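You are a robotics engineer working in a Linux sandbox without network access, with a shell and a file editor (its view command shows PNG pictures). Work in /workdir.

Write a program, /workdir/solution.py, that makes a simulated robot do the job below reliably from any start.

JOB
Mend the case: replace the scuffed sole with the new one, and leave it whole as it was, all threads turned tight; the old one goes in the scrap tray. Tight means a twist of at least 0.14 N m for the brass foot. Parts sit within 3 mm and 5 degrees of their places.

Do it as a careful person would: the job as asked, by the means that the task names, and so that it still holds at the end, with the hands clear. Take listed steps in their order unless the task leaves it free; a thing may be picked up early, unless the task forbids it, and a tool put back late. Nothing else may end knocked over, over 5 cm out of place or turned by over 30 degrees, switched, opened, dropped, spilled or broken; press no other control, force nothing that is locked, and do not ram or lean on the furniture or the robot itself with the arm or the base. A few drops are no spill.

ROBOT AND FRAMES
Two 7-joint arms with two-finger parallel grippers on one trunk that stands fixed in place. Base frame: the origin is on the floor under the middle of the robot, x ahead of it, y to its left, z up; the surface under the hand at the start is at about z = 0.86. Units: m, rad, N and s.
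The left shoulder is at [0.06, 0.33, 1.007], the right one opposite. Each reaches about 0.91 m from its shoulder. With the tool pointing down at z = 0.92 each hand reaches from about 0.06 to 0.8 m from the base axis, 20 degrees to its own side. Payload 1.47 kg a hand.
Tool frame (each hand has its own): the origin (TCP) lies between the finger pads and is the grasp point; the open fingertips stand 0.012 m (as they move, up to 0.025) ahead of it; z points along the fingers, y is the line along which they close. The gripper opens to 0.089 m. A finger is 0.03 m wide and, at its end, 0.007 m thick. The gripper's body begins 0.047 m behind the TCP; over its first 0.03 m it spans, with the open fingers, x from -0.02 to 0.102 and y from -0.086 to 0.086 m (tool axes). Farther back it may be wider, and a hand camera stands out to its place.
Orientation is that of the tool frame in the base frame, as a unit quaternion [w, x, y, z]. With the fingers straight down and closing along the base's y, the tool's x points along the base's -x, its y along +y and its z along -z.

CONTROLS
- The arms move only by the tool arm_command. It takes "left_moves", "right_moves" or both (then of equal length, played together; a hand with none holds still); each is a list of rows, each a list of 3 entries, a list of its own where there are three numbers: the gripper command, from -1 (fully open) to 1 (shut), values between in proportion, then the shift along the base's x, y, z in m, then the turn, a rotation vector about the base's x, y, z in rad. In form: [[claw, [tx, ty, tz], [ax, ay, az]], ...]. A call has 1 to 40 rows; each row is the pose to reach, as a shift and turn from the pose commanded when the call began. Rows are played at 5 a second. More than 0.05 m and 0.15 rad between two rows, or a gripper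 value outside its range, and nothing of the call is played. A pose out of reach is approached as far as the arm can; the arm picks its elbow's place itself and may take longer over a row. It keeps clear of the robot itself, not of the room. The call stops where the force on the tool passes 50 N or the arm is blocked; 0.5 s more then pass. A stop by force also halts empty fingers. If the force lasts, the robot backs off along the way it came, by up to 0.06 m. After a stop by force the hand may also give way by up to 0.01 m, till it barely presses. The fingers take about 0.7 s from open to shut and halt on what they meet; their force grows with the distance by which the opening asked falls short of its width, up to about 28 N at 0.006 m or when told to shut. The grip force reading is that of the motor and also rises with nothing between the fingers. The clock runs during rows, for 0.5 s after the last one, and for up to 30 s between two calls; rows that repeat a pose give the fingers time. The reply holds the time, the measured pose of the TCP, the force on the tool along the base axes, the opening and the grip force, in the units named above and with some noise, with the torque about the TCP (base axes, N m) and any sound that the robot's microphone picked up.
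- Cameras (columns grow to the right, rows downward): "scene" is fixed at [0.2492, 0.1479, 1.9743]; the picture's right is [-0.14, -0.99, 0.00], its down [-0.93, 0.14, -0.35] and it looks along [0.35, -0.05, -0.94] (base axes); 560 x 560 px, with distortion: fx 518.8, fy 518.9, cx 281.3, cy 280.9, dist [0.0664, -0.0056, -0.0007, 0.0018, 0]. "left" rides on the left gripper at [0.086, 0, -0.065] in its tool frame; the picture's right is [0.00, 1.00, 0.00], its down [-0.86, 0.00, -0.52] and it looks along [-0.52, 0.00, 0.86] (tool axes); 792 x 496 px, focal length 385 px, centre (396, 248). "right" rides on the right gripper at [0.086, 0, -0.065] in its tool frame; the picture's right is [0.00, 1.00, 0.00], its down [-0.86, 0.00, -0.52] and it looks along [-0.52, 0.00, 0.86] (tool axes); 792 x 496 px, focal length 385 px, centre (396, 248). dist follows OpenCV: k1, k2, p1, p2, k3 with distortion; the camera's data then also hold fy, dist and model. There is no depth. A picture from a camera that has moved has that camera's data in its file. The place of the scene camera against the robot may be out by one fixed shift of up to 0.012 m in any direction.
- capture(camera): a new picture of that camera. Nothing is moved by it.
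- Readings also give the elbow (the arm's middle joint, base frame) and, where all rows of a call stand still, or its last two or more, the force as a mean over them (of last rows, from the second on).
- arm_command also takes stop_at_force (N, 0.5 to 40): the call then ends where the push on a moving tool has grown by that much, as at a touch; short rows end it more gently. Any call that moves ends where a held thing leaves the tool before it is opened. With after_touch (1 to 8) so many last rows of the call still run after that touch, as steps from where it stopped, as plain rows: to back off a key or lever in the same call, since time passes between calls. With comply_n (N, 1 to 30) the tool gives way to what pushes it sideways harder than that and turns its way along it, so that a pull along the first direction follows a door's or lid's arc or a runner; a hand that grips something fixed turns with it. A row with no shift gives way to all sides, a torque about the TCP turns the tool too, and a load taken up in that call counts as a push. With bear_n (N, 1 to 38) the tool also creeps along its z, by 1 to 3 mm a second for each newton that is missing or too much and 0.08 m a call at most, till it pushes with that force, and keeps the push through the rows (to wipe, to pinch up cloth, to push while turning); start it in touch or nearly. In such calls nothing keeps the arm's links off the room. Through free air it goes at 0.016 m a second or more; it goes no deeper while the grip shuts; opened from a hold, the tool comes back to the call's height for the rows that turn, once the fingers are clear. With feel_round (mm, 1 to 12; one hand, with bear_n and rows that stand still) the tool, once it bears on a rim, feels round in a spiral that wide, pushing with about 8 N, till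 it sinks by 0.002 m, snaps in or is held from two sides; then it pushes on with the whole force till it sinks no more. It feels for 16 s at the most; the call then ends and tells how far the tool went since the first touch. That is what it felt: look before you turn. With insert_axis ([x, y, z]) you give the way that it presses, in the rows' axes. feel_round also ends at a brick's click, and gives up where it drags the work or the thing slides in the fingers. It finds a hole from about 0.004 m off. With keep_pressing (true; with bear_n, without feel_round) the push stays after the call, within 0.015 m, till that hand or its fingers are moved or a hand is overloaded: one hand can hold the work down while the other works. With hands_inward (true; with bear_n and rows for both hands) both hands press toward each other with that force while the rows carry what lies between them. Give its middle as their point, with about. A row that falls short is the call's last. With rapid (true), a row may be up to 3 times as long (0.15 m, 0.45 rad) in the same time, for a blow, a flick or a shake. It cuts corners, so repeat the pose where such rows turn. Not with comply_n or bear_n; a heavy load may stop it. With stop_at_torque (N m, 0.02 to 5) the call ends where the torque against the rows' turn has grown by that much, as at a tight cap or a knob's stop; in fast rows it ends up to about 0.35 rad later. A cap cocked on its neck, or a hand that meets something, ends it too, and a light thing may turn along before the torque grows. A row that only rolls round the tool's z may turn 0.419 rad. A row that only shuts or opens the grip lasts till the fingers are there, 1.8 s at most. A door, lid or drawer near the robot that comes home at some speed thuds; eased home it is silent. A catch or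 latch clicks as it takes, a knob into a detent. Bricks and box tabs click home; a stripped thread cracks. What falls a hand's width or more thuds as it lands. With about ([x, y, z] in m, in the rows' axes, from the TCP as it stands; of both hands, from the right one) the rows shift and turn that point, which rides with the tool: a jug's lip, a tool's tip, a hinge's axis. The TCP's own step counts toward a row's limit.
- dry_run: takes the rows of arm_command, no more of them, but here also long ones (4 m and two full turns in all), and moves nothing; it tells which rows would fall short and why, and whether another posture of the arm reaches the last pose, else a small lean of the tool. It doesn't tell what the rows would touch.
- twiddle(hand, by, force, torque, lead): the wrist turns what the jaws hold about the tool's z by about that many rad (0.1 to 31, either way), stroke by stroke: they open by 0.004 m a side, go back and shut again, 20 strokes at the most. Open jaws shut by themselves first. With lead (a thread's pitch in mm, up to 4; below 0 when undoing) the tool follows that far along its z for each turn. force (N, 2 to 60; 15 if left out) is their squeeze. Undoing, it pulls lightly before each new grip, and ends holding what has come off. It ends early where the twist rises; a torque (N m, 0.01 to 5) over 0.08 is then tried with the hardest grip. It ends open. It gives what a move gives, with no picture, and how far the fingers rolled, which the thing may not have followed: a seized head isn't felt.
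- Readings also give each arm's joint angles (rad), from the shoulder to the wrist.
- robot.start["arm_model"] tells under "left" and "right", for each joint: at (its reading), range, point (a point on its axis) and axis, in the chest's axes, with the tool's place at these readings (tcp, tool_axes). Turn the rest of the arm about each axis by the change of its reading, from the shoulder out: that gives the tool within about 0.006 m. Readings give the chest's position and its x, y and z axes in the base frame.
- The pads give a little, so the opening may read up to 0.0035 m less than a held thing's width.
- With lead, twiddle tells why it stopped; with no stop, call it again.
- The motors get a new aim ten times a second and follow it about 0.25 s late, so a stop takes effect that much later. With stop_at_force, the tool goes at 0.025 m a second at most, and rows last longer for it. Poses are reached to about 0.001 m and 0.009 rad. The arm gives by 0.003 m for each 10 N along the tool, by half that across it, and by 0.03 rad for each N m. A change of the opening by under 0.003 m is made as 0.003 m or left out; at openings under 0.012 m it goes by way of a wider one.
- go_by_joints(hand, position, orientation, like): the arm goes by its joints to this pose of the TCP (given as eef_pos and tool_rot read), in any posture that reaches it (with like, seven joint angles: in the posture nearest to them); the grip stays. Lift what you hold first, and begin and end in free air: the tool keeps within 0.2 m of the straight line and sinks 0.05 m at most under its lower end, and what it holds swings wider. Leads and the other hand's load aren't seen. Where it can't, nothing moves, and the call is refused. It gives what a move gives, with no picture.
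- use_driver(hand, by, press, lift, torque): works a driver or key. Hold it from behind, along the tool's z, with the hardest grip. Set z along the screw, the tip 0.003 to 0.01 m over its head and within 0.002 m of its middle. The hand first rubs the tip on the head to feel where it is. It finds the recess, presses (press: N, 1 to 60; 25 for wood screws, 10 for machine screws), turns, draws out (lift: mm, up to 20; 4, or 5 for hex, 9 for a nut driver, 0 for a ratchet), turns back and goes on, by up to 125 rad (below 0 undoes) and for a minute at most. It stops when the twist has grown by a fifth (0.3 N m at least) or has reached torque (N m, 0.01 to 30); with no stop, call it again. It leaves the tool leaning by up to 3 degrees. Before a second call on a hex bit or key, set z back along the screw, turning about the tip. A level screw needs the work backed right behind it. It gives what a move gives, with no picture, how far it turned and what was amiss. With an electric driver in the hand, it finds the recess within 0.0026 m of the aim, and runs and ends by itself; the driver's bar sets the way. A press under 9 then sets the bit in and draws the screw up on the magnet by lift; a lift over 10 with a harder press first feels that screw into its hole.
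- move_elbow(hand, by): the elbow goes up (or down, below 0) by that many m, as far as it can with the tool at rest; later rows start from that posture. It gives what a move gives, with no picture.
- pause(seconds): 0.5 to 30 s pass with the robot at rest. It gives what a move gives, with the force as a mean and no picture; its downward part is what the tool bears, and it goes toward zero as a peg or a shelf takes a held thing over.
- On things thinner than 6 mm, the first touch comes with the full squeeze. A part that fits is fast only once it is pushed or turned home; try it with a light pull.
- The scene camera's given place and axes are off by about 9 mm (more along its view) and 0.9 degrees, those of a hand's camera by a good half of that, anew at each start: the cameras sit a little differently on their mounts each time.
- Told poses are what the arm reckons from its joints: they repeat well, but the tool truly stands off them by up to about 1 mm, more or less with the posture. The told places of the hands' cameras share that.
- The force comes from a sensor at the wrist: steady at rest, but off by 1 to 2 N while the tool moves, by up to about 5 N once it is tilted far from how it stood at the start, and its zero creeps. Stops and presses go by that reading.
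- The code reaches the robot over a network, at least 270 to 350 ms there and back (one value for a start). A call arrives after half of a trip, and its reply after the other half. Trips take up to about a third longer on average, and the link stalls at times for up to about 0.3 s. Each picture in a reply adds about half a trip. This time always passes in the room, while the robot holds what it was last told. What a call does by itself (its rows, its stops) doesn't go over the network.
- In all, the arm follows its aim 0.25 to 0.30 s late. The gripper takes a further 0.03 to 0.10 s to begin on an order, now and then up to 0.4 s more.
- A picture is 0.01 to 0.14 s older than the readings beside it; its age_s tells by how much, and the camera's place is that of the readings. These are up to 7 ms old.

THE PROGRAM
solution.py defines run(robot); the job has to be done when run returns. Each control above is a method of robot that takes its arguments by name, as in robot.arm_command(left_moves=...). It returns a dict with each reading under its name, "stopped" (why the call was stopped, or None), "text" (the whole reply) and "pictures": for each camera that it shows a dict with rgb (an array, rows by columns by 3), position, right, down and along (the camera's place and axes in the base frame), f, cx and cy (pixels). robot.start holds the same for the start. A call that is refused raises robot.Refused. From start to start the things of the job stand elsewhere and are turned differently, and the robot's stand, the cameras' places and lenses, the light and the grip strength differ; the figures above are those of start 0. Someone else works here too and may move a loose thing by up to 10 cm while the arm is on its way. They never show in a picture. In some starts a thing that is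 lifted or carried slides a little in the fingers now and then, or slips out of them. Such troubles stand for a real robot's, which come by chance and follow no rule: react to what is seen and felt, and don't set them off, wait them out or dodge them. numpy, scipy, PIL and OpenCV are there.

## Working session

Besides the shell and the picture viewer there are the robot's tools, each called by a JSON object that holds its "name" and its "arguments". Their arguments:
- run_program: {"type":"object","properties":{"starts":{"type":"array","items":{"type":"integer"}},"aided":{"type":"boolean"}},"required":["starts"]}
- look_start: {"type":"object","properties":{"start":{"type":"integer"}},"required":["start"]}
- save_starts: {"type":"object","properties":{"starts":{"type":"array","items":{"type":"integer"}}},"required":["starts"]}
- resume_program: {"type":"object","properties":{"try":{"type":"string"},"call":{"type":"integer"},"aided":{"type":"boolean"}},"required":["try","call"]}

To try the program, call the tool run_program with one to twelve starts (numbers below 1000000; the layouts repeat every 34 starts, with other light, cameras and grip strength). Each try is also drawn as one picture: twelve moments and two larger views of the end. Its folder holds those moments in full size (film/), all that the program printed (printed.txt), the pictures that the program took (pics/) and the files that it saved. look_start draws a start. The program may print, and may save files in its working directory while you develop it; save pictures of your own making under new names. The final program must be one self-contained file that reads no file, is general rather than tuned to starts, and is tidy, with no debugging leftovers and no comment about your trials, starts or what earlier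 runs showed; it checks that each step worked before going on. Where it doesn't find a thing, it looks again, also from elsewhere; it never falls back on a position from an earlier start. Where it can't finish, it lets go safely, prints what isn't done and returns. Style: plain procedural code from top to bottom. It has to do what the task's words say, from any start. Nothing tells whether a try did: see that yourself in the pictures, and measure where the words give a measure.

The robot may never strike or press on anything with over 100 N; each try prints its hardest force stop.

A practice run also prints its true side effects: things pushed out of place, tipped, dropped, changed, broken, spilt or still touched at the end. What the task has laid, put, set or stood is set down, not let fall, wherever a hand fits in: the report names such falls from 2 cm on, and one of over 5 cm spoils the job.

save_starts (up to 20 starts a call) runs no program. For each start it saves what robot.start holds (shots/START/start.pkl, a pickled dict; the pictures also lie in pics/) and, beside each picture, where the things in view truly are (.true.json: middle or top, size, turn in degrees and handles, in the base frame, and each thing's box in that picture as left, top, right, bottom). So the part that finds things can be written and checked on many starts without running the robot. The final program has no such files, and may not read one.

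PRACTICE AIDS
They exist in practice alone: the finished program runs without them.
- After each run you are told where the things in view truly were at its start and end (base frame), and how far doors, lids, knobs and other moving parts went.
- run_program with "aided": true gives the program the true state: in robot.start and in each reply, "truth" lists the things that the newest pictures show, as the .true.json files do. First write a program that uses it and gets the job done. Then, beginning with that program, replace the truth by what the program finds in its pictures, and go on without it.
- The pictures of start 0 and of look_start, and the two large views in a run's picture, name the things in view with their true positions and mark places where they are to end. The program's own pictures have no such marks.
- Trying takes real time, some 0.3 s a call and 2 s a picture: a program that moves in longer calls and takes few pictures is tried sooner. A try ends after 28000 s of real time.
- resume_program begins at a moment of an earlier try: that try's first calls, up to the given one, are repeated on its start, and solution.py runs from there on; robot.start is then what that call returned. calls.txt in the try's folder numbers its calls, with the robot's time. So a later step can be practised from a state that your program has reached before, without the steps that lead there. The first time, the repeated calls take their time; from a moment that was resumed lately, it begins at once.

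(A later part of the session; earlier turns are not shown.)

```bash
cd /workdir && ls && wc -l src/*.py && cat src/a_head.py && cat src/b_see.py
```

```text
all.txt
base.py
build.sh
cal.py
crop.py
data.py
e1.py
ev.sh
kin.py
lint.py
pics
res.py
runs
sec.sh
shots
show.sh
solution.py
src
src_010
src_013
start0
sub.py
t10.py
t11.py
t12.py
t2.py
t3.py
t4.py
t5.py
t6.py
t7.py
t8.py
t9.py
tplan.py
tres.py
tsee.py
tsurv.py
vis.py
   83 src/a_head.py
  380 src/b_see.py
  178 src/c_move.py
  948 src/d_job.py
   55 src/dbg.py
   32 src/x1.py
   33 src/x2.py
   13 src/x3.py
   36 src/x4.py
   12 src/x5.py
   44 src/x_collect.py
 1814 total
"""Replace the scuffed sole of the case: feet off, rim off, soles swapped, rim on, feet tight."""
from contextlib import suppress

import cv2
import numpy as np
from scipy.optimize import least_squares
from scipy.spatial.transform import Rotation

# Sizes of the parts, in metres.
TABLE = 0.86
CASE_TOP = TABLE + 0.100
SOLE_TOP = CASE_TOP + 0.005
RIM_TOP = SOLE_TOP + 0.007
STUD_TOP = CASE_TOP + 0.020
BOARD_TOP = TABLE + 0.008
TRAY_FLOOR = TABLE + 0.003
HALF = np.array([0.103, 0.0605])
WINDOW = np.array([0.0879, 0.038])
CASE_HALF = np.array([0.112, 0.07])
TRAY_HALF = np.array([0.135, 0.095])
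STUDS = np.array([[0.082, 0.0475, 0], [-0.082, -0.0475, 0], [-0.082, 0.0475, 0], [0.082, -0.0475, 0]])
BAR = 0.0492
GRIP_WIDTH = 0.022
PITCH = 0.001

WOOD = np.array([180.0, 145.0, 107.0])

UP = np.array([0.0, 0.0, 1.0])
DOWN = np.diag([1.0, -1.0, -1.0])

state = {}


class Stuck(Exception):
    """A step that did not work out, however it was tried."""


def turn(vector):
    return Rotation.from_rotvec(vector).as_matrix()


def about_z(angle):
    return turn([0, 0, angle])


def wrap(angle, period=2 * np.pi):
    return (angle + period / 2) % period - period / 2


def heading(vector):
    return np.arctan2(vector[1], vector[0])


def at_height(point, z):
    return np.array([point[0], point[1], z])


def apart(a, b):
    return np.hypot(a[0] - b[0], a[1] - b[1])


def compose(outer, inner):
    return outer[0] + outer[1] @ inner[0], outer[1] @ inner[1]


def inverse(pose):
    return -pose[1].T @ pose[0], pose[1].T


def yaw_of(pose):
    return heading(pose[1][:, 0])


def tilt_of(pose):
    return np.arccos(min(pose[1][2, 2], 1))


def level(pose, z, like=None):
    """The pose laid flat at a height; of its two ways round, the one nearer to another pose's."""
    yaw = yaw_of(pose) if like is None else yaw_of(like) + wrap(yaw_of(pose) - yaw_of(like), np.pi)
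    return at_height(pose[0], z), about_z(yaw)


# ---------------------------------------------------------------- shapes
# A shape is a list of edge points, each with the cross-section of its edge, the way out of the
# material, and whether the material is brighter (1) or darker (-1) than what is seen beyond it.

def outline(half, corner, section, at=(0, 0, 0), hole=False, shade=0, step=0.004):
    """A rounded rectangle or circle; section holds (inset, height) pairs, the top edge first."""
    points, normals = [], []
    for quarter, signs in enumerate(([1, 1], [-1, 1], [-1, -1], [1, -1])):
        centre = np.multiply(signs, np.subtract(half, corner))
        count = 0 if corner < 0.002 else max(4, int(corner * 1.6 / step))
        for angle in (quarter + (np.arange(count) + 0.5) / max(count, 1)) * np.pi / 2:
            normals.append([np.cos(angle), np.sin(angle)])
            points.append(centre + corner * np.array(normals[-1]))
        normal = np.array([-np.sin(quarter * np.pi / 2), np.cos(quarter * np.pi / 2)])
        along = np.array([-normal[1], normal[0]])
        length = -2 * centre @ along
        count = int(length / step + 1e-6)
        for s in (np.arange(count) + 0.5) / max(count, 1):
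            normals.append(normal)
            points.append(centre + corner * normal + s * length * along)
    points = np.pad(points, ((0, 0), (0, 1))) + at
    out = np.pad(normals, ((0, 0), (0, 1))) * (-1 if hole else 1)
    section = np.array((section * 8)[:8])
    cut = points[:, None] - out[:, None] * section[:, :1] + UP * section[:, 1:]
    return {"cut": cut, "out": out, "shade": np.full(len(out), shade)}


def joined(*shapes):
    return {key: np.concatenate([shape[key] for shape in shapes]) for key in shapes[0]}


def circles(radius, section, **options):
    return joined(*[outline((radius, radius), radius, section, at=at, **options) for at in STUDS])


def eased(height, inset):
    return [(inset, height), (inset / 4, height - 0.0005), (0, height - 0.001), (0, 0.001), (inset / 2, 0)]


PANEL = outline((0.0951, 0.0526), 0, [(0, 0)], shade=1)
RIM_EDGES = joined(outline(HALF, 0.012, eased(0.007, 0.0008), shade=-1),
                   outline(WINDOW, 0.004, eased(0.007, 0.0003), hole=True, shade=-1))
RIM = joined(RIM_EDGES, circles(0.0036, [(0, 0.007)], hole=True))
SOLE_EDGES = outline(HALF, 0.012, eased(0.005, 0.0008))
SOLE = joined(SOLE_EDGES, circles(0.0036, [(0, 0.005)], hole=True))
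TRAY = outline((0.1335, 0.0935), 0.012, [(0.001, 0.03), (0, 0.028), (0.004, 0)], shade=-1, step=0.008)
FOOT = outline((0.011, 0.011), 0.011, [(0.003, 0.0148), (0.001, 0.013), (0, 0.0105), (0, 0.001), (0.0005, 0)], step=0.0015)


def stud_end():
    """What shows of a stud above the rim to a camera on its +x side."""
    rings = [outline((0.003, 0.003), 0.003, section, shade=1, step=0.0006) for section in
             [[(0.0006, 0.02), (0, 0.0194)]] + [[(0, z)] for z in np.linspace(0.0145, 0.0185, 6)]]
    keep = [rings[0]["out"][:, 0] < 0] + [abs(ring["out"][:, 0]) < 0.12 for ring in rings[1:]]
    return joined(*[{key: values[kept] for key, values in ring.items()} for ring, kept in zip(rings, keep)])


STUD = stud_end()

# How far a fitted pose may be off, in place (m) and turn (rad).
LEVEL = (0.01, 0.01, 1e-5, 1e-4, 1e-4, 0.1)
LOOSE = (0.01, 0.01, 0.004, 0.02, 0.02, 0.1)
ASKEW = (0.01, 0.01, 0.015, 0.1, 0.1, 0.1)
IN_HAND = (0.004, 0.004, 0.003, 0.06, 0.06, 0.1)


# ---------------------------------------------------------------- pictures

def make_view(picture, correction, gain, hand_pose, gap):
    """A white-balanced picture with its corrected camera and a mask of what the hand does not hide."""
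    axes = np.array([picture["right"], picture["down"], picture["along"]]).T
    view = {"rgb": cv2.GaussianBlur(np.float32(picture["rgb"] * gain), (0, 0), 0.7),
            "told": (np.array(picture["position"]), axes), "f": picture["f"],
            "centre": np.array([picture["cx"], picture["cy"]]), "tool": hand_pose, "white": 255 * gain}
    view = corrected(view, correction)
    tip = 0.027 - 1.8 * gap ** 2
    clear = np.ones(view["rgb"].shape[:2], np.uint8)
    for side in (-1, 1):
        for outer, end in ((0.010, tip), (0.016, tip - 0.024), (0.028, tip - 0.04)):
            blank(clear, view, box(hand_pose, (-0.017, 0.017), side * (gap / 2 + np.array([-0.002, outer])), (end, -0.045)))
    view["clear"] = clear
    return view


def corrected(view, correction):
    position, axes = view["told"]
    return dict(view, eye=position + axes @ correction[:3], axes=axes @ turn(correction[3:]))


def blank(mask, view, corners):
    hull = cv2.convexHull(np.clip(project(view, corners), -5000, 5000).astype(np.int32))
    cv2.fillConvexPoly(mask, hull, 0)


def project(view, points):
    local = (points - view["eye"]) @ view["axes"]
    return view["centre"] + view["f"] * local[..., :2] / np.maximum(local[..., 2:], 1e-3)


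def on_plane(view, pixels, z):
    rays = np.c_[(pixels - view["centre"]) / view["f"], np.ones(len(pixels))] @ view["axes"].T
    return view["eye"] + rays * (z - view["eye"][2]) / rays[:, 2:]


def sample(image, pixels):
    pixels = np.clip(pixels, -9999, 9999).astype(np.float32)
    if pixels.ndim == 2:
        return sample(image, pixels[None])[0]
    return cv2.remap(image, pixels[..., 0], pixels[..., 1], cv2.INTER_LINEAR)


def plane_grid(centre, half, step, yaw=0.0):
    """Points of a level plane; columns run along its x and rows along its y."""
    x, y = (step * np.arange(-round(h / step), round(h / step) + 1) for h in half)
    return np.stack([*np.meshgrid(x, y), np.zeros((len(y), len(x)))], -1) @ about_z(yaw).T + centre


CELL = 0.005
MAP = plane_grid(np.array([0.5, 0.1, TABLE]), (0.4, 0.7), CELL)


def from_above(view, grid):
    pixels = project(view, grid)
    return sample(view["rgb"], pixels), sample(view["clear"].astype(np.float32), pixels) > 0.99


def colour_at(view, points):
    """The median colour at these points, or None where too few of them are in sight."""
    colours, seen = from_above(view, points[None])
    return np.median(colours[seen], axis=0) + 1 if seen.mean() > 0.25 else None


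# ---------------------------------------------------------------- finding shapes

def guesses(view, shape, centre, reach, tilt, step, count=4):
    """The likeliest poses of a shape with this tilt round a point, by the directions of the picture's edges."""
    top = shape["cut"][:, 0]
    middle = centre + UP * top[0, 2]
    turns = [about_z(yaw) @ turn(tilt) for yaw in np.radians(np.arange(0, 360 if any(tilt) else 180, 3))]
    rays = centre - view["eye"] + np.array([[top, top + 1e-4 * np.cross(UP, shape["out"])] @ axes.T for axes in turns])
    outlines = (view["eye"] + rays * (middle - view["eye"])[2] / rays[..., 2:] - middle)[..., :2]
    size = int(abs(outlines).max() / step) + 2
    span = reach + size * step
    grid = plane_grid(middle, (span, span), step)
    image, seen = from_above(view, grid)
    image = cv2.GaussianBlur(np.log(image + 12), (0, 0), 0.8)
    image = image - 0.6 * image.mean(-1, keepdims=True)
    slope = cv2.Sobel(image, -1, 1, 0, scale=0.125) + 1j * cv2.Sobel(image, -1, 0, 1, scale=0.125)
    field = (slope ** 2).sum(-1) * cv2.erode(seen.astype(np.uint8), np.ones((7, 7)))
    field = field / (abs(field) + 0.025 ** 2)
    field = cv2.GaussianBlur(np.dstack([field.real, field.imag]).astype(np.float32), (0, 0), 1.0)
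    scores = []
    for points, onward in outlines:
        cells = np.round(points / step).astype(int) + size
        angles = 2 * heading((onward - points).T) + np.pi
        pattern = np.zeros((2 * size + 1, 2 * size + 1, 2), np.float32)
        np.add.at(pattern, (cells[:, 1], cells[:, 0]), np.c_[np.cos(angles), np.sin(angles)])
        scores.append(cv2.matchTemplate(field, pattern, cv2.TM_CCORR))
    best, which = np.max(scores, 0), np.argmax(scores, 0)
    poses = []
    for _ in range(count):
        row, column = np.unravel_index(best.argmax(), best.shape)
        poses.append((at_height(grid[row + size, column + size], centre[2]), turns[which[row, column]]))
        cv2.circle(best, (int(column), int(row)), 4, -1e9, -1)
    return poses


def edges_near(view, shape, pose, reach):
    """For each edge point in sight: its place, the picture's normal there, and the offset to the edge."""
    cut = pose[0] + shape["cut"] @ pose[1].T
    out = shape["out"] @ pose[1].T
    pixels = project(view, cut)
    along = project(view, cut[:, 0] + 1e-4 * np.cross(pose[1][:, 2], out)) - pixels[:, 0]
    along /= np.linalg.norm(along, axis=1, keepdims=True) + 1e-12
    normal = along[:, ::-1] * [1, -1]
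    normal *= np.sign(((project(view, cut[:, 0] + 1e-4 * out) - pixels[:, 0]) * normal).sum(1))[:, None]
    index = np.arange(len(cut))
    outermost = (pixels * normal[:, None]).sum(-1).argmax(1)
    points, pixels = cut[index, outermost], pixels[index, outermost]
    offsets = np.arange(-reach - 2, reach + 2.1, 0.5)
    lines = pixels[:, None] + offsets[:, None] * normal[:, None]
    seen = sample(view["clear"].astype(np.float32), lines) > 0.99
    colours = sum(sample(view["rgb"], lines + s * along[:, None]) for s in (-1.5, 0, 1.5)) / 3
    change = colours[:, 4:] - colours[:, :-4]
    brightness = (colours[:, 4:] + colours[:, :-4]).mean(-1) / 2 + 25
    strength = np.linalg.norm(change, axis=-1) * (seen[:, 4:] & seen[:, :-4])
    strength *= change.mean(-1) * shape["shade"][:, None] <= 0
    offsets = offsets[2:-2]
    peak = (strength[:, 1:-1] >= strength[:, 2:]) & (strength[:, 1:-1] > strength[:, :-2])
    merit = peak * (np.sqrt(strength / brightness) * np.exp(-0.5 * (offsets / reach) ** 2))[:, 1:-1]
    k = merit.argmax(1) + 1
    before, here, after = (strength[index, k + d] for d in (-1, 0, 1))
    offset = offsets[k] + 0.25 * (before - after) / np.minimum(before + after - 2 * here, -1e-6)
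    in_sight = seen[:, len(offsets) // 2 - 2:len(offsets) // 2 + 7].all(1)
    found = in_sight & (merit.max(1) > 0) & (here / brightness[index, k] > 0.06)
    return points, normal, offset, found, in_sight


def fit(view, shape, pose, slack=LEVEL, reaches=(10, 6, 4, 3, 2, 2)):
    """Snap a pose to the picture's edges; slack tells how far it may be off in place and turn.

    Returns the pose, the share of the edge points in sight that lie on an edge, and the share in sight."""
    place, axes = pose
    moved = np.zeros(6)
    for reach in reaches:
        points, normal, offset, found, _ = edges_near(view, shape, (place, axes), reach)
        rate = np.stack([((project(view, points + 1e-5 * e) - project(view, points)) * normal).sum(1) / 1e-5
                         for e in np.eye(3)], 1)
        rate = np.c_[rate, np.cross(points - place, rate)][found]
        step = np.zeros(6)
        for scale in (0.5, 0.3, 0.2, 0.15):
            weight = 0.25 / (1 + ((offset[found] - rate @ step) / max(0.5, scale * reach)) ** 2) ** 1.5
            prior = 1 / np.square(slack)
            step = np.linalg.solve(rate.T @ (rate * weight[:, None]) + np.diag(prior),
                                   rate.T @ (weight * offset[found]) - prior * moved)
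        moved += step
        place, axes = place + step[:3], turn(step[3:]) @ axes
    _, _, offset, found, in_sight = edges_near(view, shape, (place, axes), 3)
    return (place, axes), (found & (abs(offset) < 1.3)).sum() / max(in_sight.sum(), 1), in_sight.mean()


def locate(view, shape, centre, reach, accept=None, tilt=(0, 0, 0)):
    """The pose of a shape that lies near a point with about this tilt, and its score; or (None, 0)."""
    best = None, 0
    slack, wide = (ASKEW, (22, 18)) if any(tilt) else (LOOSE, ())
    for guess in guesses(view, shape, centre, reach, tilt, 0.003 if reach > 0.2 or any(tilt) else 0.002):
        pose, on_edge, in_sight = fit(view, shape, guess, slack, (*wide, 14, 10, 8, 6, 4, 3, 2, 2))
        if on_edge > 0.55 and in_sight > 0.45 and on_edge * in_sight > best[1] and (not accept or accept(view, pose)):
            best = pose, on_edge * in_sight
    return best


def stud_near(view, place):
    """Where the stud that should stand at this place on the case truly is, as far as the picture tells."""
    axes = about_z(heading(view["eye"] - place))
    fits = [fit(view, STUD, (place + [x, y, 0], axes), (0.001, 0.001, 1e-5, 1e-4, 1e-4, 1e-4), (5, 4, 3, 2, 2))
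            for x in (0, -0.0014, 0.0014) for y in (0, -0.0014, 0.0014)]
    (found, _), on_edge, in_sight = max(fits, key=lambda result: result[1] * result[2])
    note("stud", np.round((found - place)[:2] * 1000, 2), round(on_edge, 2), round(in_sight, 2))
    return found if on_edge * in_sight > 0.55 else place


def table_colour(view):
    """The colour of the bare table in this picture."""
    image, seen = from_above(view, plane_grid(np.array([0.55, 0.1, TABLE]), (0.25, 0.55), 0.005))
    colours = image[seen] + 1
    woody = (colours[:, 0] > 1.2 * colours[:, 2]) & (colours[:, 0] < 1.55 * colours[:, 1]) & (colours[:, 1] > 60)
    return np.median(colours[woody], axis=0) if woody.sum() > 30 else None


def patch(pose, xs, ys, z):
    return pose[0] + np.array([[x, y, z] for x in xs for y in ys]) @ pose[1].T


def is_rim(view, pose):
    bars = colour_at(view, patch(pose, np.linspace(-0.06, 0.06, 9), (-BAR, BAR), 0.007))
    window = colour_at(view, patch(pose, np.linspace(-0.07, 0.07, 9), (-0.02, 0, 0.02), 0))
    return bars is not None and window is not None and bars[0] < 0.75 * window[0] and bars[0] < 1.5 * bars[2]


def is_sole(view, pose):
    border = colour_at(view, patch(pose, np.linspace(-0.06, 0.06, 9), (-BAR, BAR), 0.005))
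    return border is not None and border[0] > 1.3 * border[2] and border[0] < 1.9 * border[1]


def is_loose_sole(view, pose):
    """A sole whose holes show dark."""
    around = np.linspace(-0.001, 0.001, 3)
    holes = [[colour_at(view, patch(pose, x + size * around, y + size * around, 0.005)) for size in (1, 7)]
             for x, y, _ in STUDS]
    dark = [hole.sum() < 0.85 * ring.sum() for hole, ring in holes if hole is not None and ring is not None]
    return is_sole(view, pose) and sum(dark) >= max(2, len(dark) - 1)


def is_tray(view, pose):
    wall = colour_at(view, patch(pose, np.linspace(-0.1, 0.1, 9), (-0.085, 0.085), 0.02))
    return wall is not None and wall[0] > 1.6 * wall[1]


def hiding(view, pieces):
    """The view without what lies behind these convex pieces."""
    clear = view["clear"].copy()
    for piece in pieces:
        blank(clear, view, piece)
    return dict(view, clear=clear)


def box(pose, xs, ys, zs):
    return np.concatenate([patch(pose, xs, ys, z) for z in zs])


def brass_spots(view, centre, half, yaw=0.0):
    """Where brass things of a foot's size are on a level plane, the clearest first."""
    grid = plane_grid(centre, half, 0.001, yaw)
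    image, seen = from_above(view, grid)
    ratio = (image + 4) / WOOD
    brass = seen & (ratio[..., 2] < 0.66 * ratio[..., 1]) & (ratio[..., 1] > 0.68 * ratio[..., 0])
    discs = [cv2.getStructuringElement(cv2.MORPH_ELLIPSE, (size, size)) for size in (2, 17, 21)]
    brass = cv2.morphologyEx(brass.astype(np.uint8), cv2.MORPH_OPEN, discs[0])
    # Where brass mirrors a lamp it loses its colour.
    glint = (ratio[..., 1] > 1.05) & (cv2.morphologyEx(brass, cv2.MORPH_CLOSE, discs[1]) > 0)
    glint |= ((image / view["white"])[..., :2] > [0.93, 0.8]).all(-1) & (ratio[..., 1] > 1.25) & (cv2.dilate(brass, discs[2]) > 0)
    brass = (brass | glint & seen).astype(np.float32)
    share = cv2.filter2D(brass, -1, discs[2] / discs[2].sum(), borderType=cv2.BORDER_CONSTANT)
    wider = cv2.boxFilter(brass, -1, (45, 45), borderType=cv2.BORDER_CONSTANT)
    share = cv2.GaussianBlur(share, (0, 0), 2) * (wider < 0.55)
    spots = []
    while share.max() > 0.36 and len(spots) < 8:
        row, column = np.unravel_index(share.argmax(), share.shape)
        spots.append(grid[row, column])
        cv2.circle(share, (int(column), int(row)), 20, 0, -1)
    return spots


def bore_shows(view, place):
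    """Whether the foot that stands at this place has its threaded hole on top."""
    bore = outline((0.003, 0.003), 0.003, [(0, 0.016)], hole=True, shade=1, step=0.0008)
    fits = [fit(view, bore, (place + [x, y, 0], np.eye(3)), (0.001, 0.001, 1e-5, 1e-4, 1e-4, 1e-4), (5, 4, 3, 2, 2))
            for x in (0, -0.0014, 0.0014) for y in (0, -0.0014, 0.0014)]
    note("bore", round(max(on_edge for _, on_edge, _ in fits), 2))
    return max(on_edge for _, on_edge, _ in fits) > 0.85


def bare_table(views):
    """Which points of the map most pictures show as bare table."""
    votes = np.zeros(MAP.shape[:2])
    for view in views:
        image, seen = from_above(view, MAP)
        wood = table_colour(view)
        if wood is not None:
            ratio = np.log((image + 1) / wood)
            alike = (abs(np.diff(ratio)) < [0.11, 0.19]).all(-1) & (abs(ratio.mean(-1) + 0.05) < 0.6)
            sheen = (ratio > [-0.03, 0.03, 0.03]).all(-1)
            votes += seen * ((alike | sheen) * 2 - 1)
    _, parts = cv2.connectedComponents(cv2.medianBlur((votes > 0).astype(np.uint8), 5), connectivity=4)
    return (parts == 1 + np.bincount(parts.ravel(), minlength=2)[1:].argmax()).astype(np.uint8)


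def scuff_correction(views, pose):
    """How the camera sits on its mount, from where the views agree on the old sole's scuff marks."""
    step, size, top = 0.0004, 16, pose[0][2] + 0.005
    grid = plane_grid(at_height(pose[0], top), (0.115, 0.07), step, yaw_of(pose))
    local = abs((grid - pose[0]) @ pose[1])
    inside = ((local[..., 0] < 0.07) & (local[..., 0] > 0.021) & (local[..., 1] < 0.028)).astype(np.uint8)
    correction = np.zeros(6)
    for reach in (55, 8, 4):
        views = [corrected(view, correction) for view in views]
        images = [cv2.GaussianBlur(from_above(view, grid)[0].mean(-1), (0, 0), 0.8) for view in views]
        marks = cv2.goodFeaturesToTrack(images[0], 60, 0.02, 8, mask=inside, blockSize=9)
        sightings = []
        for mark, (x, y) in enumerate([] if marks is None else marks.reshape(-1, 2).astype(int)):
            template = images[0][y - size:y + size + 1, x - size:x + size + 1]
            for number, image in enumerate(images):
                wide = size + reach
                match = cv2.matchTemplate(image[y - wide:y + wide + 1, x - wide:x + wide + 1], template,
                                          cv2.TM_CCOEFF_NORMED)
                row, column = np.unravel_index(match.argmax(), match.shape)
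                if match[row, column] > 0.8 and 0 < min(row, column) and max(row, column) < 2 * reach:
                    moved = [index - reach + 0.5 * (a - c) / min(a + c - 2 * b, -1e-6) for index, (a, b, c) in
                             ((column, match[row, column - 1:column + 2]), (row, match[row - 1:row + 2, column]))]
                    point = grid[y, x] + step * pose[1][:, :2] @ moved
                    sightings.append((mark, number, *project(views[number], point)))
        if len(sightings) < 10 * len(views):
            return None
        sightings = np.array(sightings)
        mark, number = sightings[:, :2].astype(int).T

        def disagreement(trial):
            points = np.zeros((len(sightings), 3))
            for n, view in enumerate(views):
                points[number == n] = on_plane(corrected(view, trial), sightings[number == n, 2:], top)
            means = np.stack([np.bincount(mark, p) / np.maximum(np.bincount(mark), 1) for p in points.T], 1)
            return np.r_[(points - means[mark])[:, :2].ravel() / 0.0003, trial[:3] / 0.005, trial[3:] / 0.01]

        result = least_squares(disagreement, correction, loss="cauchy", x_scale=0.001)
        correction = result.x
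    agreed = np.bincount(number, abs(result.fun[:-6]).reshape(-1, 2).max(1) < 2, len(views))
    return correction if agreed.min() >= 5 else None
```

```bash
cd /workdir && cat src/c_move.py
```

```text
# ---------------------------------------------------------------- moving
# A hand "faces" the way that its camera stands out; its roll is mid-range facing away from the shoulder.

SHOULDER = {"left": np.array([0.06, 0.33, 1.007]), "right": np.array([0.06, -0.33, 1.007])}
SIDE = {"left": 1, "right": -1}
WRIST_BACK = 0.286
WRIST_REACH = 0.70
OPEN = 0.089
SHUT = 0.0
TRAVEL = TABLE + 0.19


def call(name, **arguments):
    reply = getattr(state["robot"], name)(**arguments)
    if "left_eef_pos" in reply:
        state["reading"] = reply
    if "hand" in arguments:
        state["aim"][arguments["hand"]] = tool(arguments["hand"])
    return reply


def reading(hand, name):
    return np.array(state["reading"][f"{hand}_{name}"])


def tool(hand):
    return reading(hand, "eef_pos"), Rotation.from_quat(np.roll(reading(hand, "tool_rot"), -1)).as_matrix()


def wrist_roll(hand):
    return reading(hand, "joint angles")[6] * SIDE[hand]


def outward(hand, place):
    return heading(place - SHOULDER[hand])


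def facing_out(hand, place, facing):
    """Of a direction and its opposite, the one that points more away from the shoulder."""
    return outward(hand, place) + wrap(facing - outward(hand, place), np.pi)


def tool_axes(facing, lean=(0, 0, 0)):
    return turn(lean) @ about_z(facing) @ DOWN


def facing_and_lean(axes):
    sine = np.cross(-UP, axes[:, 2])
    lean = sine / np.sinc(np.arcsin(np.linalg.norm(sine)) / np.pi)
    return heading((turn(-lean) @ axes)[:, 0]), lean


def within_reach(hand, place, axes):
    """These axes, leant outward as far as the arm needs it to reach the place."""
    across = about_z(outward(hand, place))[:, 1]
    for lean in np.arange(0, 0.7, 0.02):
        leant = turn(-lean * across) @ axes
        if np.linalg.norm(place - WRIST_BACK * leant[:, 2] - SHOULDER[hand]) <= WRIST_REACH:
            break
    return leant


def play(hand, steps, gap=None, **options):
    """Play (shift, turn) rows with one hand, at this opening or at the last one."""
    if gap is not None:
        state["gap"][hand] = gap
    claw = float(np.clip(1 - 2 * state["gap"][hand] / OPEN, -1, 1))
    rows = [[claw, [float(v) for v in offset], [float(v) for v in rotation]] for offset, rotation in steps]
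    reply = call("arm_command", **{f"{hand}_moves": rows}, **options)
    # Rows count from the commanded pose, which the readings only scatter round.
    place, axes = state["aim"][hand][0] + steps[-1][0], turn(steps[-1][1]) @ state["aim"][hand][1]
    off, twist = tool(hand)[0] - place, Rotation.from_matrix(tool(hand)[1] @ axes.T).as_rotvec()
    share = 1 if reply["stopped"] or "bear_n" in options or np.linalg.norm(off) > 0.004 or np.linalg.norm(twist) > 0.04 else 0.2
    state["aim"][hand] = place + share * off, turn(share * twist) @ axes
    return reply


def move(hand, place, axes=None, gap=None, step=0.04, turn_step=0.13, **options):
    """Go straight to a pose, turning the way round that the wrist's roll allows."""
    here, here_axes = state["aim"][hand]
    facing, lean = facing_and_lean(here_axes)
    new_facing, new_lean = facing_and_lean(here_axes if axes is None else axes)
    swing = wrap(new_facing - facing)
    twist = wrist_roll(hand) + wrap(facing - outward(hand, here) - wrist_roll(hand))
    twist += swing - wrap(outward(hand, place) - outward(hand, here))
    swing += wrap(twist) - twist
    count = int(max(np.linalg.norm(place - here) / step, (abs(swing) + np.linalg.norm(new_lean - lean)) / turn_step)) + 1
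    steps = []
    for s in np.arange(1, min(count, 39) + 1) / count:
        between = tool_axes(facing + s * swing, lean + s * (new_lean - lean))
        steps.append((s * (place - here), Rotation.from_matrix(between @ here_axes.T).as_rotvec()))
    reply = play(hand, steps + steps[-1:], gap, **options)
    if count > 39 and not reply["stopped"]:
        return move(hand, place, axes, gap, step, turn_step, **options)
    return reply


def unwind(hand, limit):
    """Bring an arm whose joints have wound up back to its plain posture, well above the table."""
    joints = reading(hand, "joint angles")
    if max(abs(joints[2]), abs(joints[4])) < limit:
        return
    place, axes = tool(hand)
    place = at_height(place, max(place[2], TRAVEL + 0.045))
    axes = within_reach(hand, place, axes)
    move(hand, place, axes)
    twist = wrap(facing_and_lean(axes)[0] - outward(hand, place))
    with suppress(state["robot"].Refused):
        call("go_by_joints", hand=hand, position=place.tolist(),
             orientation=np.roll(Rotation.from_matrix(axes).as_quat(), 1).tolist(),
             like=[-SIDE[hand] * float(outward(hand, place)), 0, 0, 1.5, 0, 1.5, SIDE[hand] * float(twist)])


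def fly(hand, place, axes, gap=None):
    """Move through free air, leaning where the place is far; briskly with an empty hand."""
    loaded = holds(hand)
    pace = {} if loaded else {"step": 0.08, "turn_step": 0.33, "rapid": True}
    for _ in range(3):
        move(hand, place, within_reach(hand, place, axes), gap, **pace)
        if np.linalg.norm(tool(hand)[0] - place) < 0.008 or holds(hand) != loaded:
            return
        unwind(hand, 0.5)
    raise Stuck(f"the {hand} hand did not get to {np.round(place, 2)}")


def travel(hand, place, axes, gap=SHUT):
    """Go to a place over the top of everything on the table.

    With a load, stop where it is lost; tells whether it is still held."""
    here, here_axes = tool(hand)
    route = [(at_height(here, TRAVEL), here_axes)] * bool(here[2] < TRAVEL - 0.015)
    route += [(at_height(place, TRAVEL), axes)] * bool(place[2] < TRAVEL) + [(place, axes)]
    for leg, pose in enumerate(route):
        if gap == SHUT and not holds(hand):
            break
        if leg:
            unwind(hand, 2.0 if gap == SHUT else 1.0)
        fly(hand, *pose, gap)
    return holds(hand)


def shift(hand, by, gap=None, step=0.02, **options):
    count = int(np.linalg.norm(by) / step) + 1
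    return play(hand, [(by * min(row / count, 1), (0, 0, 0)) for row in range(1, count + 2)], gap, **options)


def set_gap(hand, gap):
    shift(hand, np.zeros(3), gap)


def lower(hand, z, force=4.0, beyond=0.008, way=-UP):
    """Go down till the tool touches, as it should at height z; returns how much higher that was."""
    start = tool(hand)[0][2]
    heights = [*np.arange(start, z + 0.005, -0.005)[1:], *np.arange(min(start, z + 0.005), z - beyond, -0.0015)[1:]]
    if heights:
        reply = play(hand, [(way / way[2] * (height - start), (0, 0, 0)) for height in heights[:40]], stop_at_force=force)
        if len(heights) > 40 and not reply["stopped"]:
            return lower(hand, z, force, beyond, way)
    return tool(hand)[0][2] - z


def roll(hand, angle, rise=0.0, gap=None, **options):
    """Roll the tool about its own axis, anticlockwise from above, starting gently."""
    axis = -state["aim"][hand][1][:, 2]
    done = np.cumsum(np.minimum(0.1 * np.arange(1, 41), 0.41))
    shares = [*(done[done < abs(angle)] / abs(angle)), 1]
    return play(hand, [(axis * rise * share, axis * angle * share) for share in shares], gap, **options)


def holds(hand):
    return state["gap"][hand] == SHUT and 0.011 < reading(hand, "finger_gap") < 0.03


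def look(hand):
    picture = call("capture", camera=hand)["pictures"][hand]
    return make_view(picture, state["correction"][hand], state["gain"][hand], tool(hand), reading(hand, "finger_gap"))
```

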